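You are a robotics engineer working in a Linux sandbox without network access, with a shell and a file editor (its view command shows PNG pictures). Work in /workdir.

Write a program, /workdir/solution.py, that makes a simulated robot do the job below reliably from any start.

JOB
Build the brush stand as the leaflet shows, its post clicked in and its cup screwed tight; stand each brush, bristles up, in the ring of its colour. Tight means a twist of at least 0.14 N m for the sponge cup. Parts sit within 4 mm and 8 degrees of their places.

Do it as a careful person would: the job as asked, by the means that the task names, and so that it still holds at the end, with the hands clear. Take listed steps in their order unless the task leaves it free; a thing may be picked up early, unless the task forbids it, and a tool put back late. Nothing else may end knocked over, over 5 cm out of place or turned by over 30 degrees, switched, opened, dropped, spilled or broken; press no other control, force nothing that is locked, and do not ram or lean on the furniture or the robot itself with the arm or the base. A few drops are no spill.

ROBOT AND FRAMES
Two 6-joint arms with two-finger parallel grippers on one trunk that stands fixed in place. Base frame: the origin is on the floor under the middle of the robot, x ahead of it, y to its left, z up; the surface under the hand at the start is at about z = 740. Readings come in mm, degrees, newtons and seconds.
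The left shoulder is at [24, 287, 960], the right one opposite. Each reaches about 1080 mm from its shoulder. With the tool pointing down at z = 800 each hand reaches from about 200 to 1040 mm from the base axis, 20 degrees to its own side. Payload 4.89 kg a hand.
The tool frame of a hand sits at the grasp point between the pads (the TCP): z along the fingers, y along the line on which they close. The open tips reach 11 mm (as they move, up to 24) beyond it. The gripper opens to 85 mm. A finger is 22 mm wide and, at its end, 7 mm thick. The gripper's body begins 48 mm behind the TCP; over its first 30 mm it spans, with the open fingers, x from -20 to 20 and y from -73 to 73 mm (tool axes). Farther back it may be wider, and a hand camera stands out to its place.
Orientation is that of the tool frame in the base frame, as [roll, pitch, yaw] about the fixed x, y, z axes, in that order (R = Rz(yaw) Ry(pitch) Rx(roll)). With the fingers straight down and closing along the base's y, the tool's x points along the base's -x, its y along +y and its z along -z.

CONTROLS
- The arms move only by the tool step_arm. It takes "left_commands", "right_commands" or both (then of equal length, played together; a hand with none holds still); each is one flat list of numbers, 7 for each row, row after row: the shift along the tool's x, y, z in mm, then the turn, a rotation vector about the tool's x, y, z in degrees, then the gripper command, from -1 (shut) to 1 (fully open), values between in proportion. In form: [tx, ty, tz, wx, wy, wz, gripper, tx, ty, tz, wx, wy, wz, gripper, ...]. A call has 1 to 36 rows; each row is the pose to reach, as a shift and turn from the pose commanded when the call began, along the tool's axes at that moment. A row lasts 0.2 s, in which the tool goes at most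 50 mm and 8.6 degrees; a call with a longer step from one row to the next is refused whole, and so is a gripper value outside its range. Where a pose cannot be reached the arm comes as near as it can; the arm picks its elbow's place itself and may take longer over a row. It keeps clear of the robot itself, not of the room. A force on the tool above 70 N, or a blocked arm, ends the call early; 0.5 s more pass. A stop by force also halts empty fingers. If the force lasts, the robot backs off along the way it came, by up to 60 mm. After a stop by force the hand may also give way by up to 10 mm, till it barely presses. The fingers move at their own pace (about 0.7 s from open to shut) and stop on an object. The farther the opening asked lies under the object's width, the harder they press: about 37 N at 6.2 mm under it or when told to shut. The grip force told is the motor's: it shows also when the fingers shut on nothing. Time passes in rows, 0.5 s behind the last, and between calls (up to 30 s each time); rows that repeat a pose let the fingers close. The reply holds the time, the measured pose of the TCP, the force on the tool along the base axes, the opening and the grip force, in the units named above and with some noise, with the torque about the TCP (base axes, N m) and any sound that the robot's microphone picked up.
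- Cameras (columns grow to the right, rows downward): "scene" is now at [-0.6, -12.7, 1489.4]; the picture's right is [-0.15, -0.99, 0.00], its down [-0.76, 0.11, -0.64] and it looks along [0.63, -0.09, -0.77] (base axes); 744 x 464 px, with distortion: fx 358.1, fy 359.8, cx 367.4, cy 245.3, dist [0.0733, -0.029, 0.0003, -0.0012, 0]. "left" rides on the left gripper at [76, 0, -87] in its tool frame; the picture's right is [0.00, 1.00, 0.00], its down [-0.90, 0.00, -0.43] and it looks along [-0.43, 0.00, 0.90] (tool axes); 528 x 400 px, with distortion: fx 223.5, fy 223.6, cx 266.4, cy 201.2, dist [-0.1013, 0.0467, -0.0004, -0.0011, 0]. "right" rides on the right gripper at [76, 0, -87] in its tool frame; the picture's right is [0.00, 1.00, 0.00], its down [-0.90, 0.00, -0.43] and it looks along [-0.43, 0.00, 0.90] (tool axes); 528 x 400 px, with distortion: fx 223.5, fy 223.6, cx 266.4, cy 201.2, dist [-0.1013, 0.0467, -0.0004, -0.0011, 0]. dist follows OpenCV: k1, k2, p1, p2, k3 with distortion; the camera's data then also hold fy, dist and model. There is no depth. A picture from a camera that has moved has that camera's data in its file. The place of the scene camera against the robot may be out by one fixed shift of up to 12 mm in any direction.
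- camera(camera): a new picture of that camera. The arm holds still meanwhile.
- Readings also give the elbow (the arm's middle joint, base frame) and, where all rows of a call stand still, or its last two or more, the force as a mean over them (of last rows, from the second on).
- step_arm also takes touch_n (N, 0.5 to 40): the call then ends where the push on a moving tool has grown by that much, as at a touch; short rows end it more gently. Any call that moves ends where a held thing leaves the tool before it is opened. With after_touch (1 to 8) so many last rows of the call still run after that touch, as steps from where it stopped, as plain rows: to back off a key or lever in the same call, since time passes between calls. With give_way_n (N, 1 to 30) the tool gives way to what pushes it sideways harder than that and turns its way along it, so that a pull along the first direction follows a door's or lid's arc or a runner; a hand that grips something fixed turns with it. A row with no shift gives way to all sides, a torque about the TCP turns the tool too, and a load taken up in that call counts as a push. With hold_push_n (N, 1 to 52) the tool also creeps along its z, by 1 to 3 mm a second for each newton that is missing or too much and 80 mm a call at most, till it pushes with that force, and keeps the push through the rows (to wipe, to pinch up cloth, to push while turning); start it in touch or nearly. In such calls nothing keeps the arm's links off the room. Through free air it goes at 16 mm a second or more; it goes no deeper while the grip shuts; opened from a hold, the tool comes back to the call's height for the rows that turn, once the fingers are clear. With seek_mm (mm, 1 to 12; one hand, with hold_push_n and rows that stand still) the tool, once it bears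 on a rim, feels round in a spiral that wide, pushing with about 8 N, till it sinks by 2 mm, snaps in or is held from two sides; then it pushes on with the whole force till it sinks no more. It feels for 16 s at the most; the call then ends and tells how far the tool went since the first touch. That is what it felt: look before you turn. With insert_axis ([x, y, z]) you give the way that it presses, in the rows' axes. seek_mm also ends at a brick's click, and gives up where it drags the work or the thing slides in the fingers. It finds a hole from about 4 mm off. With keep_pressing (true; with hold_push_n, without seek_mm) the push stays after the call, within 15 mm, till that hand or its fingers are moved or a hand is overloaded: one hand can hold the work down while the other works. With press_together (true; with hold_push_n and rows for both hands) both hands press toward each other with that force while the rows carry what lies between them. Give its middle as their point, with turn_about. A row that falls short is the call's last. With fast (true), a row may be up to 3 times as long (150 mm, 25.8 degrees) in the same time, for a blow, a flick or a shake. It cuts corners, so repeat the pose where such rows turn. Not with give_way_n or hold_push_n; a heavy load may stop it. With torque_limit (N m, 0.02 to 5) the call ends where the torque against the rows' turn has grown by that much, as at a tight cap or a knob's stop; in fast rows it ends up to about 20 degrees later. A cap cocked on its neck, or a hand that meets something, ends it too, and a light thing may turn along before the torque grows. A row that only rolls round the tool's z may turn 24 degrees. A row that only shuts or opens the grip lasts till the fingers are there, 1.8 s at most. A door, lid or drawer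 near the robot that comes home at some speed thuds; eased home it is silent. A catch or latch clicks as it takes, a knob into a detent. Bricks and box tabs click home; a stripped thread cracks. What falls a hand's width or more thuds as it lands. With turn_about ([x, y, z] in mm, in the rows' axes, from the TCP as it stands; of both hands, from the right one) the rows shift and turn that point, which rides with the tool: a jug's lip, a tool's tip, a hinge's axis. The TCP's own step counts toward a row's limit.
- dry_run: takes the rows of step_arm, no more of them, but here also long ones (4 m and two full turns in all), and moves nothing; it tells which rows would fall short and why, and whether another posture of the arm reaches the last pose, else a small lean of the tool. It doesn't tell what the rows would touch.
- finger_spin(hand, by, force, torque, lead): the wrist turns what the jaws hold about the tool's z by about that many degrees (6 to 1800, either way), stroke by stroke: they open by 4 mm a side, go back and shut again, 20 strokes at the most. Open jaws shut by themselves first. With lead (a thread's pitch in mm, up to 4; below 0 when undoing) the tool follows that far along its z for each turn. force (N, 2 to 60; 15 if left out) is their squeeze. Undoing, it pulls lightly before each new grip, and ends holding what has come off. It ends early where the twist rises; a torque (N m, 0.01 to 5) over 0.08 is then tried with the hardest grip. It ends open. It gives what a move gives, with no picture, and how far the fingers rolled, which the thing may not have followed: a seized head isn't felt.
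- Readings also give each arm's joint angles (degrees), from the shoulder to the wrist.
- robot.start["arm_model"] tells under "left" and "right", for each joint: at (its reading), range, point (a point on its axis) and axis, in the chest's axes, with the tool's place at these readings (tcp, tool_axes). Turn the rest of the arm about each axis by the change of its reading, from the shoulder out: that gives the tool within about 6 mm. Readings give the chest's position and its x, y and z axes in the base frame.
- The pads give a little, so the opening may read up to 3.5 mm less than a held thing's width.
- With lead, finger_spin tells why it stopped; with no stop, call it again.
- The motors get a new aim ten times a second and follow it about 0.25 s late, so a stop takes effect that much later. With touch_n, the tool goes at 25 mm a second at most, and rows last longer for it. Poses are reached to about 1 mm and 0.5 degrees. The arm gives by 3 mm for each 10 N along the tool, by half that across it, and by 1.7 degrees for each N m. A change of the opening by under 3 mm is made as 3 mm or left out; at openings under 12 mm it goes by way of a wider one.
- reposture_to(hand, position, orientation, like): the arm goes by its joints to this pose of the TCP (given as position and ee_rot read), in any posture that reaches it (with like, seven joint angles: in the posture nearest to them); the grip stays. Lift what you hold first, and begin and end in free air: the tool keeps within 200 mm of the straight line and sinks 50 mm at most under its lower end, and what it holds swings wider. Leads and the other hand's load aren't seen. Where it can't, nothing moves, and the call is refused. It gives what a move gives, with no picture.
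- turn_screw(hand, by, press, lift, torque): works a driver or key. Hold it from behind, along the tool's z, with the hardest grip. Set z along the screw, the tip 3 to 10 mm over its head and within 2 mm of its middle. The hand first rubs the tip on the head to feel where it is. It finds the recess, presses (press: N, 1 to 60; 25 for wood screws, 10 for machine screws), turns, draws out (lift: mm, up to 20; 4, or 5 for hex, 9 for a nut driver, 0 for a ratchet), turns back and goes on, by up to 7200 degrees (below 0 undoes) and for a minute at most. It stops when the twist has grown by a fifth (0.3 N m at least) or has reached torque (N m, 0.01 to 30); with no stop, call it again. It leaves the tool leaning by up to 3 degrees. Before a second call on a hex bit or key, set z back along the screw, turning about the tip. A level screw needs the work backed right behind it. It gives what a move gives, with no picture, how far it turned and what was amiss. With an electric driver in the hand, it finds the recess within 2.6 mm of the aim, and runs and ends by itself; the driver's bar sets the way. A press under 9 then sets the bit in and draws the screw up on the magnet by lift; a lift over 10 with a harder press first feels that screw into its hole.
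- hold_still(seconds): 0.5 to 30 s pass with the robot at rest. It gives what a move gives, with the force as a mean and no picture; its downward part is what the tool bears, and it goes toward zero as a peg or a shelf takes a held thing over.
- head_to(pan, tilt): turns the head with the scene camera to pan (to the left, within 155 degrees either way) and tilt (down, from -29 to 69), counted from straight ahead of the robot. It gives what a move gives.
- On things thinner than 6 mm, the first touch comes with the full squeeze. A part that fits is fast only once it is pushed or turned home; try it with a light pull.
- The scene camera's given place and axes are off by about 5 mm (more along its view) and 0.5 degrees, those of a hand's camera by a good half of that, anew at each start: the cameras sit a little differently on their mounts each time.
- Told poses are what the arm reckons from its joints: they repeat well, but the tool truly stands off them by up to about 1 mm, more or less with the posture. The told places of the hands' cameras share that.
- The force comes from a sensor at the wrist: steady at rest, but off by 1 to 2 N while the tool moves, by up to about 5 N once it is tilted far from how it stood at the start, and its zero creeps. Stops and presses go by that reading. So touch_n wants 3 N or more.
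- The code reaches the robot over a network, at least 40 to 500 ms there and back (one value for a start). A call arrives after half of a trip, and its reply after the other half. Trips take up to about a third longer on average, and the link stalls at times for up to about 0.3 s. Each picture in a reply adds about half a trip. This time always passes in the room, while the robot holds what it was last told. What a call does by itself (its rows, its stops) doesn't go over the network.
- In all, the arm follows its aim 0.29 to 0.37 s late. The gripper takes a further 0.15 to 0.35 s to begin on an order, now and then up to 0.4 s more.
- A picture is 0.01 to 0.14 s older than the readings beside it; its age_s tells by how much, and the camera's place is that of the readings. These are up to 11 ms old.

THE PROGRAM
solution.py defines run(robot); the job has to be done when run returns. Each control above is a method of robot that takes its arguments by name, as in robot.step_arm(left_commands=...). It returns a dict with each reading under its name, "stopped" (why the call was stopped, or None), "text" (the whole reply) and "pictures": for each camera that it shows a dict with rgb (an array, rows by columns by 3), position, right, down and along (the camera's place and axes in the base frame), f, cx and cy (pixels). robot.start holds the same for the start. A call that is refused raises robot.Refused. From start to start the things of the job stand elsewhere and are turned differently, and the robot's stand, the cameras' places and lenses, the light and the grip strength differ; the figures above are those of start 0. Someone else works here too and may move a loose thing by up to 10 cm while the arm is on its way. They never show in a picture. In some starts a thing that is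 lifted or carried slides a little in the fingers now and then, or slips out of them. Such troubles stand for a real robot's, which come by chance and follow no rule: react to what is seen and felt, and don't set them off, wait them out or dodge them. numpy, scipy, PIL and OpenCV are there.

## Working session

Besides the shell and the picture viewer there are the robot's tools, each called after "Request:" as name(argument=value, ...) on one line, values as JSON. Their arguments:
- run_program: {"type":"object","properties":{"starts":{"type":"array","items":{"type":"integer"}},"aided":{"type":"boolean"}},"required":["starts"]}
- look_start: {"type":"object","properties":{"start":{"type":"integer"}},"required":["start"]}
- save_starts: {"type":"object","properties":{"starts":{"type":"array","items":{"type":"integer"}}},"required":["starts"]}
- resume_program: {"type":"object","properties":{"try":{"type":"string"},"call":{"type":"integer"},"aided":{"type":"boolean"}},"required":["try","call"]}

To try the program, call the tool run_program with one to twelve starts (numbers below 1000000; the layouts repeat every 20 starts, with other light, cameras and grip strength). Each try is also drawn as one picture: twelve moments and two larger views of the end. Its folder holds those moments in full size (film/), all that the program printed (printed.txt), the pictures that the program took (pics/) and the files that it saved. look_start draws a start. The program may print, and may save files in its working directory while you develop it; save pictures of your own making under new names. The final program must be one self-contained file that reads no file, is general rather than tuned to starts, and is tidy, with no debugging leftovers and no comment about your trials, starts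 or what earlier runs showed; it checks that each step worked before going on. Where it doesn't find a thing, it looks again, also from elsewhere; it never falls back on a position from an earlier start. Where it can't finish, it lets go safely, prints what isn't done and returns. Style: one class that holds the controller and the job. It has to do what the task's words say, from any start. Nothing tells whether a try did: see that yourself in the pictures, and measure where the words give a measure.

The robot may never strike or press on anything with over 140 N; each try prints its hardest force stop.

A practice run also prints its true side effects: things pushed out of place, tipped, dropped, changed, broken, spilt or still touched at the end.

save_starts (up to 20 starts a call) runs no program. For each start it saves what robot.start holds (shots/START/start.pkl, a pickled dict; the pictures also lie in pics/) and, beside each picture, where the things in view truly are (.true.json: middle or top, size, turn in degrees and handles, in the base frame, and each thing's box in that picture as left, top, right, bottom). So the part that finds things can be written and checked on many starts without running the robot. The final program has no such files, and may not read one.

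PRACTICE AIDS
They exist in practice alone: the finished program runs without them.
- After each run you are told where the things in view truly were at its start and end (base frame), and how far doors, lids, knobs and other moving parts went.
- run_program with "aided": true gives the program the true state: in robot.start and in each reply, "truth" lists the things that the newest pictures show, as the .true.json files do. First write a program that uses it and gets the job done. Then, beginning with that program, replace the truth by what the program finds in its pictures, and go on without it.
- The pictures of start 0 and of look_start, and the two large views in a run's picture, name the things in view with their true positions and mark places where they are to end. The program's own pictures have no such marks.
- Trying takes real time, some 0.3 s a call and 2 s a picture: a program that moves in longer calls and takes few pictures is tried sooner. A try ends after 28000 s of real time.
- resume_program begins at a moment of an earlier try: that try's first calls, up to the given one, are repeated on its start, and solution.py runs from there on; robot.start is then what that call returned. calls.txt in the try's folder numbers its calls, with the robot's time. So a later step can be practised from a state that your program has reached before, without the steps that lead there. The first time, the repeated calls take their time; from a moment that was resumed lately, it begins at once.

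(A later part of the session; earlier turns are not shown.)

View /workdir/pics/a.png

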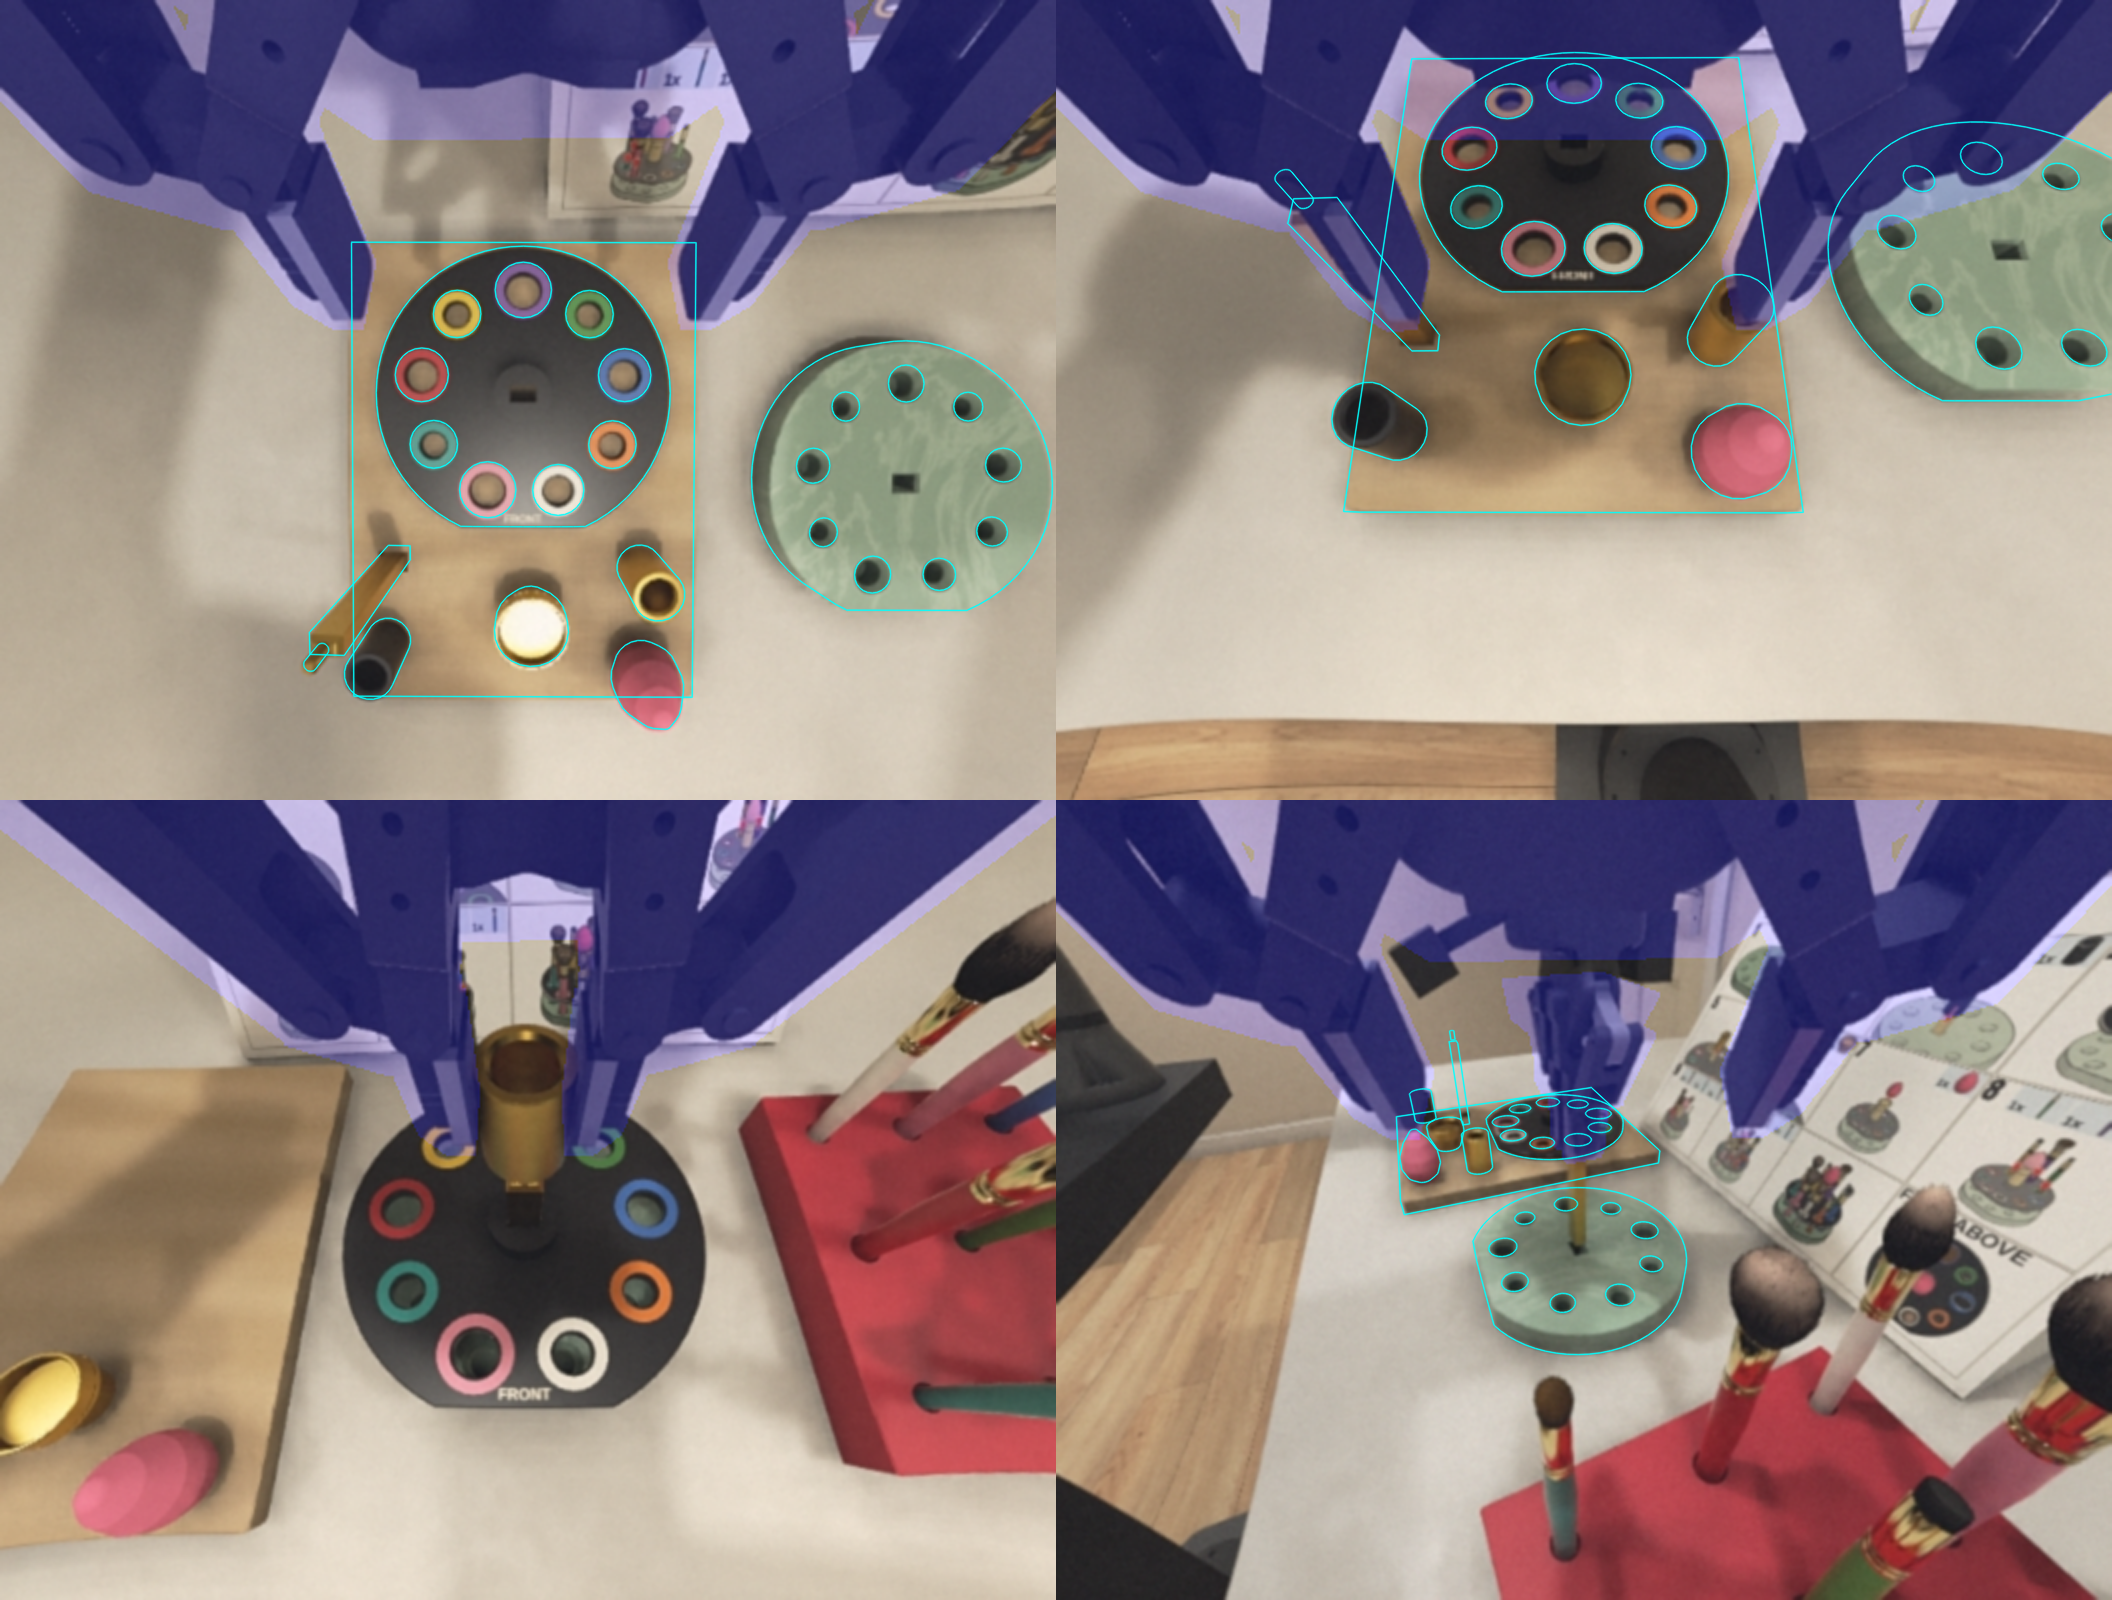

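```bash
cd /workdir && ls && cat src/a_head.py
```

```text
dev
pics
runs
shots
solution.py
src
start0
"""Builds the brush stand and stands each brush in the ring of its colour.

Lengths are in mm, angles in degrees, forces in N. A pose is a 4 x 4 matrix in
the base frame. A thing's own frame has its origin in the middle of its
underside and z along its axis.
"""
from types import SimpleNamespace

import cv2
import numpy as np
from scipy.optimize import least_squares, linear_sum_assignment, minimize
from scipy.spatial.transform import Rotation

HANDS = ("left", "right")
OTHER = {"left": "right", "right": "left"}
X, Y, Z = np.eye(3)

# The leaflet's steps, and the height of each part's underside over the foot's.
PARTS = {"post": 2.0 + 4.0, "black sleeve": 22.0, "disc": 58.0,
         "gold sleeve": 78.0, "cup": 118.5, "egg": 137.0}
BRUSH_STEPS = (("green", "purple", "yellow"), ("red", "teal", "pink"),
               ("white", "orange", "blue"))
BRUSH_SEAT = 8.0
POST_TOP = 127.5

# Brushes in the order of their rings, anticlockwise from the back:
# the handle's diameter and length, the whole length, the head's radius.
BRUSHES = {
    "purple": (16.0, 102, 159, 13.5), "yellow": (11.0, 100, 144, 4.5),
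    "red": (14.5, 100, 163, 13.0), "teal": (11.0, 102, 149, 5.5),
    "pink": (16.0, 101, 173, 17.0), "white": (13.0, 103, 167, 10.0),
    "orange": (11.0, 97, 139, 4.5), "blue": (14.0, 103, 163, 11.0),
    "green": (11.0, 100, 139, 4.0),
}
RING_CIRCLE = 60.0
BLOCK_HOLES = [(x, y, 6.0) for x in (-75, 0, 75) for y in (-60, 0, 60)]

# Colours against the table's white: hue, its tolerance, then the ranges of
# chroma and of lightness, both as logarithms.
COLOURS = {
    "mint": (155, 40, 0.07, 0.45, -1.3, 9), "wood": (52, 28, 0.11, 0.42, -1.1, 9),
    "gold": (68, 20, 0.36, 9, -9, 9), "brass": (68, 26, 0.17, 9, -9, 9),
    "black": (0, 180, -9, 0.40, -9, -0.85), "white": (0, 180, -9, 0.22, -0.6, 9),
    "rose": (-20, 14, 0.33, 9, -1.1, 9), "crimson": (-10, 16, 0.42, 9, -9, 9),
    "purple": (-66, 24, 0.18, 9, -1.4, 9), "yellow": (76, 16, 0.30, 9, -1.3, 9),
    "red": (-6, 14, 0.42, 9, -9, 9), "teal": (183, 22, 0.22, 9, -1.5, 9),
    "pink": (-23, 18, 0.17, 0.58, -1.0, 9), "orange": (36, 16, 0.33, 9, -1.3, 9),
    "blue": (238, 25, 0.22, 9, -1.5, 9), "green": (136, 22, 0.24, 9, -1.6, 9),
}

# Straight edges of the open gripper's outline, on its +y side (tool frame).
GRIPPER_EDGES = np.array([
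    [[11.07, 46, 7.09], [11.07, 51, 7.09]], [[-3, 42.1, 9.49], [8, 42.1, 9.49]],
    [[-9.84, 42.11, -26], [-9.84, 42.11, 1]], [[16.88, 25, -54.5], [16.88, 33, -45.14]],
    [[11.45, 9, -49.5], [11.45, 14, -49.5]], [[12.86, 72.79, -42], [12.86, 72.02, -48]],
    [[8.23, 54.97, -13], [8.23, 54.98, -23]], [[8.39, 60, -32.5], [8.39, 64, -34.04]],
])
OPEN = 85.0
TABLE = 740.0
WRIST = 242.0


# ---------------------------------------------------------------- geometry

def turn(axis, degrees):
    return Rotation.from_rotvec(np.asarray(axis, float) * np.radians(degrees)).as_matrix()


def pose(place=(0, 0, 0), axes=None):
    matrix = np.eye(4)
    matrix[:3, 3] = place
    if axes is not None:
        matrix[:3, :3] = axes
    return matrix


def inverse(frame):
    return pose(-frame[:3, :3].T @ frame[:3, 3], frame[:3, :3].T)


def carry(frame, points):
    return np.asarray(points, float) @ frame[:3, :3].T + frame[:3, 3]


def shifted(frame, by):
    return pose(frame[:3, 3] + by, frame[:3, :3])


def nudged(frame, change, about=(0, 0, 0)):
    """The pose after a shift and a turn about a point, all in its own axes."""
    axes = turn(change[3:], 1)
    return frame @ pose(np.asarray(change[:3]) + about - axes @ about, axes)


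def wrap(degrees):
    return (degrees + 180.0) % 360.0 - 180.0


def yaw_of(frame):
    return np.degrees(np.arctan2(-frame[0, 1], frame[1, 1]))


def tilt_of(frame):
    return np.degrees(np.arccos(np.clip(frame[2, 2], -1, 1)))


def gap(one, other):
    return float(np.linalg.norm(one[:3, 3] - other[:3, 3]))


def tool_axes(yaw, lean=0.0, roll=0.0):
    """Fingers down; with a positive lean the camera's side of the hand is low."""
    return turn(Z, yaw) @ turn(Y, -lean) @ turn(X, roll) @ np.diag([-1.0, 1.0, -1.0])


CAMERA_MOUNT = pose((76, 0, -87), np.array([[0, 1, 0], [-0.9026, 0, -0.4305],
                                            [-0.4305, 0, 0.9026]]).T)


# ------------------------------------------------------------------ shapes

def lathe(profile, grow=0.0, at=(0, 0), sides=24):
    """Points on a round body, given as (height, radius) pairs."""
    heights, radii = np.array(profile, float).T
    if len(heights) > 1:
        heights[[0, -1]] += (-grow, grow)
    angle = np.linspace(0, 2 * np.pi, sides, endpoint=False)
    return np.vstack([np.column_stack([at[0] + (r + grow) * np.cos(angle),
                                       at[1] + (r + grow) * np.sin(angle),
                                       np.full(sides, z)]) for z, r in zip(heights, radii)])


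def brick(low, high, grow=0.0):
    return np.array([(x, y, z) for x in (low[0] - grow, high[0] + grow)
                     for y in (low[1] - grow, high[1] + grow)
                     for z in (low[2] - grow, high[2] + grow)], float)


def plate(height, grow=0.0):
    """The outline that foot and disc share: round, with a flat at the front."""
    points = lathe([(0, 86), (height, 86)], grow, sides=72)
    points[:, 0] = np.maximum(points[:, 0], -78 - grow)
    return points


def piece(colour, shape, *size, weight=1.0, band=3.5, **more):
    """A convex part of a thing in one colour, and the band round it that is not."""
    return SimpleNamespace(colour=colour, weight=weight, points=shape(*size, **more),
                           halo=shape(*size, grow=band, **more))


def ring_place(colour):
    return turn(Z, 40 * list(BRUSHES).index(colour)) @ (RING_CIRCLE * X)


def make_shapes():
    """For each thing: its pieces as seen, its bulk as stacked cylinders, its grip."""
    def thing(pieces, bulk, width=0.0, grip=0.0, tilts=()):
        return SimpleNamespace(pieces=pieces, bulk=bulk, width=width, grip=grip, tilts=tilts,
                               length=max(top for _, top, _ in bulk),
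                               points=np.vstack([one.points for one in pieces]))

    def rings(colour_of, height, extra, weight):
        return [piece(colour_of(colour), lathe, [(height, size[0] / 2 + extra)], weight=weight,
                      band=2.5, at=ring_place(colour)) for colour, size in BRUSHES.items()]

    egg = [(0, 8.5), (6, 15.6), (16, 19.4), (28, 18.7), (42, 12.4), (54, 3.5)]
    shapes = {
        "foot": thing([piece("mint", plate, 22)] + rings(lambda _: "hollow", 22, 3.3, 0.06),
                      [(0, 22, 86)]),
        "board": thing([piece("wood", brick, (-140, -105, 0), (140, 105, 16), band=8)],
                       [(0, 16, 0)]),
        "block": thing([piece("crimson", brick, (-104.5, -87.5, 0), (104.5, 87.5, 36), band=8)],
                       [(0, 36, 0)]),
        "post": thing([piece("gold", brick, (-4.5, -7, 0), (4.5, 7, 107)),
                       piece("brass", lathe, [(111, 2.5), (121, 2.5)], weight=0.2, band=2.5)],
                      [(0, 109, 8), (109, 121, 2.5)], 14, 96, (90,)),
        "black sleeve": thing([piece("black", lathe, [(0, 13.5), (36, 13.5)])],
                              [(0, 36, 13.5)], 27, 26, (90,)),
        "disc": thing([piece("black", plate, 6.5, weight=0.5)]
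                      + rings(lambda colour: colour, 6.5, 8.4, 0.2),
                      [(0, 7, 86), (7, 20, 16)], 32, 17.5),
        "gold sleeve": thing([piece("gold", lathe, [(0, 13.5), (40, 13.5)])],
                             [(0, 40, 13.5)], 27, 28, (90,)),
        "cup": thing([piece("gold", lathe, [(0, 14), (17, 20.3), (27, 20.3)])],
                     [(0, 14, 14), (14, 27, 20.5)], 41, 22, (69,)),
        "egg": thing([piece("rose", lathe, egg)], [(0, 36, 19.5), (36, 54, 13)],
                     39, 23, (77, 93, 114)),
    }
    for colour, (width, handle, length, head) in BRUSHES.items():
        radius, neck = width / 2, min(132, length - 10)
        waist = min(radius, head * 0.8)
        shapes[colour] = thing(
            [piece(colour, lathe, [(0, 0.72 * radius), (72, radius), (handle, 0.95 * radius)]),
             piece("brass", lathe, [(handle, radius), (neck, waist)], weight=0.4),
             piece("black", lathe, [(neck, waist), ((neck + length) / 2, 0.9 * head)], weight=0.4)],
            [(0, neck, radius), (neck, length, head)], width, 106, (88,))
    return shapes


SHAPES = make_shapes()


def knuckle_depth(opening):
    """Where the fingers' joints lie along the tool's z."""
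    return np.sqrt(57.5 ** 2 - (opening / 2 - 5.7) ** 2) - 77.5


def tip_depth(opening):
    return knuckle_depth(opening) + 44.5


def gripper_parts(opening):
    """The gripper as convex prisms: an outline in y and z, and half a thickness."""
    pad, joint = opening / 2, knuckle_depth(opening)
    crank = np.interp(opening, (0, 45, 85), (-65, -77, -89))
    side = [
        ([(pad, joint + 7), (pad, joint + 44.5), (pad + 7, joint + 44.5), (pad + 13, joint + 34),
          (pad + 14, joint + 7)], 11),
        ([(pad + 1, joint + 7), (pad + 14, joint + 7), (pad + 32, joint - 2),
          (pad + 30, joint - 12), (pad + 1, joint - 6)], 13.5),
        ([(pad + 1, joint + 3), (pad + 14, joint - 2), (20, -80), (6, -75)], 19.5),
        ([(pad + 19, joint - 4), (pad + 32, joint - 3), (70, crank), (54, crank)], 13.5),
    ]
    mirrored = [([(-y, z) for y, z in outline], half) for outline, half in side]
    body = [([(-20, -48), (20, -48), (38, -64), (-38, -64)], 20),
            ([(-22, -62), (22, -62), (38, -80), (-38, -80)], 32)]
    return side + mirrored + body


def gripper_balls(opening):
    """The hand, its camera and the wrist as balls: x, y, z, radius."""
    balls = [(82, 0, -98, 24), (62, 0, -125, 14), (0, 0, -WRIST, 65)]
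    balls += [(0, 0, z, 42) for z in (-110, -140, -170, -200)]
    for outline, half in gripper_parts(opening):
        for start, end in zip(outline, outline[1:] + outline[:1]):
            steps = int(np.hypot(*np.subtract(end, start)) / 8) + 1
            balls += [(x, y, z, 0) for y, z in np.linspace(start, end, steps, endpoint=False)
                      for x in (-half, 0, half)]
    return np.array(balls, float)
```

```bash
cd /workdir && cat src/b_see.py && cat dev/off.py && cat dev/t1.py && cat dev/lib0.py
```

```text
# ------------------------------------------------------------------ seeing

def project(view, points):
    local = (np.asarray(points, float) - view.frame[:3, 3]) @ view.frame[:3, :3]
    depth = np.maximum(local[..., 2], 5.0)
    x, y = local[..., 0] / depth, local[..., 1] / depth
    k1, k2, p1, p2 = view.dist[:4]
    square = np.minimum(x * x + y * y, 2.5)
    scale = 1 + square * (k1 + k2 * square + 2 * (p1 * y + p2 * x) / np.maximum(square, 1e-9))
    bent = np.stack([x * scale + p2 * square, y * scale + p1 * square], -1)
    return (bent * view.focal + view.centre).astype(np.float32)


def sample(image, pixels):
    """Values at a 2-D array of pixel places; zero outside the picture."""
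    return cv2.remap(image, pixels.astype(np.float32), None, cv2.INTER_LINEAR)


def ground(middle, reach, step, height):
    """A level grid of points round a place."""
    x, y = np.meshgrid(np.arange(-reach[0], reach[0], step) + middle[0],
                       np.arange(-reach[1], reach[1], step) + middle[1], indexing="ij")
    return np.stack([x, y, np.full_like(x, height)], -1)


def make_view(picture, mount_error=np.zeros(6), hands=()):
    """A picture with its camera; `hands` are (pose, opening) pairs that hide the scene."""
    left, _, right = np.linalg.svd(np.array([picture[k] for k in ("right", "down", "along")]).T)
    view = SimpleNamespace(
        frame=nudged(pose(picture["position"], left @ right), mount_error),
        focal=np.array([picture["f"], picture.get("fy", picture["f"])]),
        centre=np.array([picture["cx"], picture["cy"]]), dist=picture.get("dist", np.zeros(5)),
        rgb=cv2.GaussianBlur(picture["rgb"].astype(np.float32), (0, 0), 0.6), maps={}, sums={})
    hidden = np.zeros(view.rgb.shape[:2], np.uint8)
    for tool, opening in hands:
        for outline, half in gripper_parts(opening):
            corners = carry(tool, [(x, y, z) for y, z in outline for x in (-half, half)])
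            if carry(inverse(view.frame), corners)[:, 2].min() > 5:
                hull = cv2.convexHull(np.clip(project(view, corners), -3000, 3000))
                cv2.fillConvexPoly(hidden, hull.round().astype(np.int32), 1)
    view.seen = 1 - cv2.dilate(hidden, np.ones((3, 3), np.uint8)).astype(np.float32)

    table = sample(view.rgb, project(view, ground((560, 0), (260, 650), 8.0, TABLE))).reshape(-1, 3)
    pale = table[(table.min(1) > 0.74 * table.max(1)) & (table.min(1) > 70)]
    if len(pale) < 30:
        pale = view.rgb[::4, ::4].reshape(-1, 3)
    view.white = np.median(pale[pale.sum(1) >= np.percentile(pale.sum(1), 55)], 0)
    level = np.log((view.rgb + 4) / (view.white + 4))
    warm, yellow = level[..., 0] - level[..., 1], level[..., 1] - level[..., 2]
    view.hue, view.chroma = np.degrees(np.arctan2(yellow, warm)), np.hypot(warm, yellow)
    view.light = level.mean(2)
    return view


def colour_map(view, colour):
    """How much each pixel has of a colour, from 0 to 1."""
    def above(value, limit, blur):
        return np.clip(0.5 + (value - limit) / blur, 0, 1)

    if colour not in view.maps:
        if colour == "hollow":
            around = cv2.morphologyEx(view.light, cv2.MORPH_CLOSE, np.ones((35, 35), np.uint8))
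            share = above(around - view.light, 0.2, 0.2)
        else:
            hue, spread, dull, vivid, dark, bright = COLOURS[colour]
            share = (above(view.chroma, dull, 0.5 * abs(dull) if dull < 0.25 else 0.12)
                     * above(vivid, view.chroma, 0.12)
                     * above(view.light, dark, 0.3) * above(bright, view.light, 0.3))
            if spread < 180:
                share = share * above(spread, abs(wrap(view.hue - hue)), 10)
        view.maps[colour] = share.astype(np.float32)
    return view.maps[colour]


def covered(view, colour, points):
    """The amount of a colour and the visible area within the outline of some points."""
    if colour not in view.sums:
        both = np.dstack([colour_map(view, colour) * view.seen, view.seen])
        view.sums[colour] = np.cumsum(both, 1) - both / 2
    hull = cv2.convexHull(project(view, points))[:, 0]
    hull = np.roll(hull, -hull[:, 1].argmin(), 0)
    last = hull[:, 1].argmax()
    down, up = hull[:last + 1], np.vstack([hull[:1], hull[:last - 1:-1]])
    step = (hull[last, 1] - hull[0, 1]) / 24
    rows = hull[0, 1] + step * (np.arange(24) + 0.5)
    ends = np.empty((2, 24, 2), np.float32)
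    ends[0, :, 0] = np.interp(rows, down[:, 1], down[:, 0])
    ends[1, :, 0] = np.interp(rows, up[:, 1], up[:, 0])
    ends[..., 0] = np.clip(ends[..., 0], 0, view.seen.shape[1] - 1)
    ends[..., 1] = rows
    sums = sample(view.sums[colour], ends)
    return abs((sums[0] - sums[1]).sum(0)) * step


def likeness(views, name, frame):
    """How well a thing at a pose explains the pictures: near 1 if well, near 0 if not."""
    total = weights = 0.0
    for one in SHAPES[name].pieces:
        points, halo = carry(frame, one.points), carry(frame, one.halo)
        inside, band = np.zeros(2), np.zeros(2)
        for view in views:
            if (points[0] - view.frame[:3, 3]) @ view.frame[:3, 2] > 20:
                within = covered(view, one.colour, points)
                inside += within
                band += covered(view, one.colour, halo) - within
        weight = one.weight * inside[1] / (inside[1] + 15)
        total += weight * (inside[0] / (inside[1] + 15) - band[0] / (band[1] + 5))
        weights += weight
    return total / max(weights, 0.5)


def find_edges(view, pixels, normals, reach, colour=None):
    """The strongest step along each normal, and whether it is a clear one."""
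    offsets = np.arange(-reach - 1, reach + 1.01, 0.25)
    lines = pixels[:, None] + offsets[:, None] * normals[:, None]
    shades = sample(view.rgb, lines)
    steps = np.linalg.norm(shades[:, 8:] - shades[:, :-8], axis=2)
    merit, offsets = steps / (steps.max(1, keepdims=True) + 10), offsets[4:-4]
    if colour:
        share = sample(colour_map(view, colour), lines)
        merit = merit + 1.5 * (share[:, :-8] - share[:, 8:])
    best = (merit - 0.3 * (offsets / reach) ** 2).argmax(1)
    near = steps * (abs(offsets - offsets[best][:, None]) < 1.3)
    peak = np.clip(near - 0.7 * near.max(1, keepdims=True), 0, None) + 1e-9
    found = (peak * offsets).sum(1) / peak.sum(1)
    clear = (near.max(1) > 14) & (sample(view.seen, lines[:, ::2]).min(1) > 0.5)
    return pixels + found[:, None] * normals, clear


def outline_edges(view, name, frame, reach):
    """Points of a thing's outline (own frame) with the edges seen next to them."""
    matches = []
    for one in SHAPES[name].pieces:
        pixels = project(view, carry(frame, one.points))
        order = cv2.convexHull(pixels, returnPoints=False)[:, 0]
        order = np.append(order, order[0])
        sides = np.diff(pixels[order], axis=0)
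        walked = np.append(0, np.cumsum(np.linalg.norm(sides, axis=1) + 1e-6))
        stops = np.linspace(0, walked[-1], int(np.clip(walked[-1] / 4, 8, 70)), endpoint=False)
        side = np.searchsorted(walked, stops, "right") - 1
        points = np.column_stack([np.interp(stops, walked, c) for c in one.points[order].T])
        normals = sides[side, ::-1] * (1, -1) / np.diff(walked)[side, None]
        edges, clear = find_edges(view, project(view, carry(frame, points)), normals, reach,
                                  one.colour)
        matches.append((points[clear], normals[clear], edges[clear]))
    return [np.vstack(column) for column in zip(*matches)]


def refine(views, name, place, spread, reaches=(4, 2.5, 2)):
    """Fits place(values) to the edges seen; `spread` says how far each value may stray."""
    values = np.zeros(len(spread))
    for reach in reaches:
        matches = [outline_edges(view, name, place(values), reach) for view in views]

        def misfit(trial):
            frame = place(trial)
            off = np.concatenate([((project(view, carry(frame, points)) - edges) * normals).sum(1)
                                  for view, (points, normals, edges) in zip(views, matches)])
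            scale = 0.25 * reach
            robust = np.sign(off) * np.sqrt(np.log1p((off / scale) ** 2)) * scale
            return np.append(robust, trial / spread)

        steps = 0.03 * np.eye(len(values))
        values = least_squares(misfit, values, max_nfev=12, jac=lambda at: np.column_stack(
            [(misfit(at + step) - misfit(at - step)) / 0.06 for step in steps])).x
    return place(values)


def climb(views, name, place, steps):
    """Searches round place(0) for the pose with the best likeness."""
    start = np.vstack([np.zeros(len(steps)), np.diag(steps)])
    best = minimize(lambda values: -likeness(views, name, place(values)), start[0],
                    method="Nelder-Mead",
                    options={"initial_simplex": start, "xatol": 0.3, "fatol": 0.004, "maxfev": 130})
    return -best.fun, place(best.x)


def middle_of(name):
    return Z * SHAPES[name].length / 2


def level_moves(name, frame):
    """place(x, y, yaw, z, roll, pitch): a thing moved in the base frame, about its middle."""
    middle = carry(frame, middle_of(name))

    def place(values):
        x, y, yaw, z, roll, pitch = np.append(values, np.zeros(6 - len(values)))
        return nudged(pose(middle), np.array([x, y, z, roll, pitch, yaw])) @ shifted(frame, -middle)
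    return place


def resting(name, spot, floor, yaw=0.0, tilt=0.0):
    """The pose of a thing whose middle is over a spot and that touches the floor."""
    axes = turn(Z, yaw) @ turn(Y, tilt)
    lowest = (SHAPES[name].points @ axes[2]).min() if tilt else 0.0
    return pose(np.append(spot[:2] - (axes @ middle_of(name))[:2], floor - lowest), axes)


def blobs(views, colour, radius, height, middle, reach, count):
    """Places where the pictures agree on a patch of colour of about that size."""
    step = max(2.0, radius / 8)
    grid = ground(middle, reach, step, height)
    share = seen = 0.0
    for view in views:
        pixels = project(view, grid)
        seen = seen + sample(view.seen, pixels)
        share = share + sample(colour_map(view, colour) * view.seen, pixels)
    share = (share / (seen + 0.3)).astype(np.float32)
    size = radius / step
    merit = (cv2.GaussianBlur(share, (0, 0), 0.5 * size)
             - 0.8 * cv2.GaussianBlur(share, (0, 0), 1.4 * size))
    window = np.ones((2 * int(size) + 1,) * 2, np.uint8)
    peaks = np.argwhere((merit == cv2.dilate(merit, window)) & (merit > 0.08))
    return [grid[i, j] for i, j in sorted(peaks, key=lambda at: -merit[at[0], at[1]])[:count]]


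def mount_error(picture):
    """How a hand camera sits on its mount, from the open gripper's outline in its picture.

    Also gives the share of that outline which was found in place."""
    view = make_view(picture)
    grey = view.rgb.mean(2)
    along = np.linspace(0, 1, 8)[:, None, None]
    points = (GRIPPER_EDGES[:, 0] * (1 - along) + GRIPPER_EDGES[:, 1] * along).reshape(-1, 3)
    runs = np.tile(GRIPPER_EDGES[:, 1] - GRIPPER_EDGES[:, 0], (len(along), 1))
    points, runs = np.vstack([points, points * (1, -1, 1)]), np.vstack([runs, runs * (-1, 1, -1)])

    def pixels(error, shift=0.0):
        view.frame = nudged(CAMERA_MOUNT, error)
        return project(view, points + shift)

    error = np.zeros(6)
    normals = (pixels(error, 0.05 * runs) - pixels(error))[:, ::-1] * (1, -1)
    normals /= np.linalg.norm(normals, axis=1, keepdims=True)
    shifts = np.mgrid[-7:7.1:0.7, -7:7.1:0.7, -12:12.1:1].reshape(3, -1).T
    trials = pixels(error, -(shifts @ CAMERA_MOUNT[:3, :3].T)[:, None])
    contrast = sample(grey, trials + 2 * normals) - sample(grey, trials - 2 * normals)
    error[:3] = shifts[np.clip(contrast, -20, 60).sum(1).argmax()]
    view.maps["dark"] = np.clip(1 - grey / view.white.mean(), 0, 1)
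    for reach in (3, 2, 2):
        edges, clear = find_edges(view, pixels(error), normals, reach, "dark")

        def misfit(trial):
            off = ((pixels(trial) - edges) * normals).sum(1) * clear
            return np.append(off / 0.3, trial / (4, 4, 8, 0.35, 0.35, 0.35))

        error = least_squares(misfit, error, loss="cauchy", jac=lambda at: np.column_stack(
            [(misfit(at + step) - misfit(at - step)) / 0.04 for step in 0.02 * np.eye(6)])).x
    return error, np.mean(clear & (abs(misfit(error)[:-6]) < 1.5))

import sys,pickle,json,time,numpy as np,cv2
np.set_printoptions(precision=2,suppress=True,linewidth=170)
exec(open('/workdir/src/a_head.py').read()+open('/workdir/src/b_see.py').read())
def toolpose(r,h): return pose(r[h+'_position'],Rotation.from_euler('xyz',r[h+'_ee_rot'],degrees=True).as_matrix())
def hands(r): return [(toolpose(r,h),r[h+'_opening']) for h in HANDS]
def draw(view,items,S=2,mask=True,crop=None):
    im=view.rgb.copy()
    if mask: im[...,2]+=60*(1-view.seen)
    im=cv2.resize(np.clip(im,0,255).astype(np.uint8),None,fx=S,fy=S,interpolation=cv2.INTER_CUBIC)
    for n,T in items:
        for p in SHAPES[n].pieces:
            h=cv2.convexHull(project(view,carry(T,p.points)))
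            cv2.polylines(im,[((np.clip(h,-3000,3000)+.5)*S*16-8).astype(np.int32)],True,(0,255,255),1,cv2.LINE_AA,4)
    if crop is not None:
        c=((project(view,crop[0])+.5)*S).astype(int); r=crop[1]*S; im=cv2.getRectSubPix(im,(2*r,2*r),(float(c[0]),float(c[1])))
    return im[::-1,::-1].copy() if view.rgb.shape[1]==528 else im
def sheet(ims,cols,f='pics/a.png'):
    h=max(i.shape[0] for i in ims);w=max(i.shape[1] for i in ims); W=np.zeros((h*((len(ims)+cols-1)//cols),w*cols,3),np.uint8)
    for k,i in enumerate(ims): W[k//cols*h:k//cols*h+i.shape[0],k%cols*w:k%cols*w+i.shape[1]]=i
    cv2.imwrite('/workdir/'+f,W[...,::-1])
def label(im,t):
    cv2.putText(im,t,(3,14),0,.45,(0,0,0),3); cv2.putText(im,t,(3,14),0,.45,(255,255,0),1); return im
exec(open('/workdir/dev/off.py').read())
d=pickle.load(open('shots/0/start.pkl','rb'))
t=time.time(); ME={h:mount_error(d['pictures'][h]) for h in HANDS}; print(ME,time.time()-t)
for f in 'cd0 cd1 cd2 cb0 cb3 egg rb0 rb2 br0'.split(): print(f,mount_error(pickle.load(open(f'runs/004_start0/{f}.pkl','rb'))['pic']))
def V(run,f,h='left'):
    p=pickle.load(open(f'runs/{run}_start0/{f}.pkl','rb')); return make_view(p['pic'],ME[h][0],hands(p['read']))
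TR={'post':(525,261,744),'black sleeve':(475,265,756),'gold sleeve':(521,113,756),'cup':(495,178,756),'egg':(463,113,756),'disc':(626,183,756),'foot':(572,-50,740),'board':(578,183,740)}
vs=[V('004',f) for f in ('cd0','cd1','cd2','cd3','cd4','cd5')]+[V('003','parts0'),V('004','cb0'),V('004','cb3')]
res={}
for n,p in TR.items():
    t=time.time(); q,T=climb(vs,n,level_moves(n,pose(np.add(p,(3,-3,0)))),[4,4,4]); t1=time.time()-t
    T2=refine(vs,n,level_moves(n,T),[5,5,5,5]); res[n]=T2
    print(n.ljust(13),round(q,2),T[:3,3]-p,T2[:3,3]-p,round(yaw_of(T2),2),round(t1,2),round(time.time()-t-t1,2),[round(float(likeness([v],n,T2)),2) for v in vs])
sheet([draw(v,res.items()) for v in (vs[0],vs[6])]+[draw(V('005','gold2'),[]),draw(V('005','post2r','right'),res.items())],2)
import numpy as np, cv2, pickle, os, time
from scipy.spatial.transform import Rotation as Rot

def rot(axis, deg):
    a=np.asarray(axis,float); return Rot.from_rotvec(a/np.linalg.norm(a)*np.radians(deg)).as_matrix()
DOWN=np.diag([-1.,1.,-1.])
def ori(yaw=0,pitch=0,roll=0):
    # pitch>0: the fingers lean forward (towards the heading)
    return rot([0,0,1],yaw)@rot([0,1,0],-pitch)@DOWN@rot([0,0,1],roll)

class Bot:
    def __init__(s,robot):
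        s.r=robot; s.last=dict(robot.start); s.g={h:s.last[h+'_opening']/42.5-1 if s.last[h+'_grasp_force']<3 else -1 for h in('left','right')}
        s.g={h:float(np.clip(v,-1,1)) for h,v in s.g.items()}
        s.n=0; s.cmd={h:s.pose(h) for h in('left','right')}; s.log=open('log.txt','w')
    def upd(s,r):
        s.last.update(r); return r
    def pose(s,h):
        return np.array(s.last[h+'_position'],float),Rot.from_euler('xyz',s.last[h+'_ee_rot'],degrees=True).as_matrix()
    def move(s,h,p=None,R=None,g=None,step=35,turn=7,hold=1,**kw):
        p0,R0=s.cmd[h]
        p=p0 if p is None else np.asarray(p,float); R=R0 if R is None else R
        if g is not None: s.g[h]=g
        d=R0.T@(p-p0); w=np.degrees(Rot.from_matrix(R0.T@R).as_rotvec())
        n=int(max(1,np.ceil(np.linalg.norm(d)/step),np.ceil(np.linalg.norm(w)/turn)))
        if n>34:
            s.move(h,(p+p0)/2,R0@Rot.from_rotvec(np.radians(w/2)).as_matrix(),step=step,turn=turn,hold=0,**kw)
            return s.move(h,p,R,step=step,turn=turn,hold=hold,**kw)
        rows=[]
        for i in list(range(1,n+1))+[n]*hold:
            rows+=[*(d*i/n),*(w*i/n),s.g[h]]
        r=s.upd(s.r.step_arm(**{h+'_commands':[float(x) for x in rows]},**kw))
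        s.cmd[h]=(p,R); pm,Rm=s.pose(h)
        s.say('move',h,p.round(1),'err',(pm-p).round(1),np.degrees(Rot.from_matrix(Rm@R.T).as_rotvec()).round(2),'F',r[h+'_contact_force'],'M',r[h+'_moment'],r[h+'_opening'],r[h+'_grasp_force'],r['stopped'],s.extra(r))
        if r['stopped'] or np.linalg.norm(pm-p)>5: s.cmd[h]=(pm,Rm)
        return r
    def grip(s,h,mm,**kw):
        s.g[h]=float(np.clip(mm/42.5-1,-1,1))
        s.upd(s.r.step_arm(**{h+'_commands':[0,0,0,0,0,0,s.g[h]]*2},**kw)); s.rep(h,'grip %s'%mm)
    def pic(s,c,name=None):
        r=s.upd(s.r.camera(camera=c)); P=r['pictures'][c]
        s.n+=1
        if c in s.cmd: s.say('pic',name,(s.pose(c)[0]-s.cmd[c][0]).round(1))
        if name: pickle.dump({'pic':P,'read':{k:v for k,v in s.last.items() if k not in('pictures','text')}},open(f'{name}.pkl','wb'))
        return P
    def look(s,h,target,dist,yaw=0,pitch=0,name=None,g=None):
        R=ori(yaw,pitch); along=R@np.array([-.43,0,.9027]); c=np.asarray(target,float)-along*dist
        p=c-R@np.array([76,0,-87.])
        s.move(h,p,R,g=g)
        return s.pic(h,name)
    def show(s,h,tag=''):
        L=s.last
        print(tag,'t',L['t'],h,L[h+'_position'],L[h+'_ee_rot'],'F',L[h+'_contact_force'],'M',L[h+'_moment'],'open',L[h+'_opening'],L[h+'_grasp_force'],L.get('stopped'))

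    def say(s,*a):
        print(s.last['t'],*a,file=s.log,flush=True)
    def extra(s,r):
        return [l for l in r['text'].split('\n') if not l.startswith(('t:','left_','right_','chest','head','left joints','right joints'))]
    def truth(s,name):
        for t in s.last['truth']:
            if t['name']==name: return t
    def push(s,h,n,rows=3,**kw):
        r=s.upd(s.r.step_arm(**{h+'_commands':[0,0,0,0,0,0,s.g[h]]*rows},hold_push_n=n,**kw)); s.cmd[h]=s.pose(h); s.rep(h,'push %s %s'%(n,kw)); return r
    def rep(s,h,tag):
        r=s.last; s.say(tag,r[h+'_position'],r[h+'_ee_rot'],'F',r[h+'_contact_force'],'M',r[h+'_moment'],r[h+'_opening'],r[h+'_grasp_force'],r['stopped'],s.extra(r))
    def still(s,h,t=.5):
        s.upd(s.r.hold_still(seconds=t)); s.rep(h,'still')
    def tr(s,*names):
        for n in names:
            t=s.truth(n); s.say('TRUE',n,t and (t['centre'],t['yaw'],t['tilt'],t['foot_top_z']))
```

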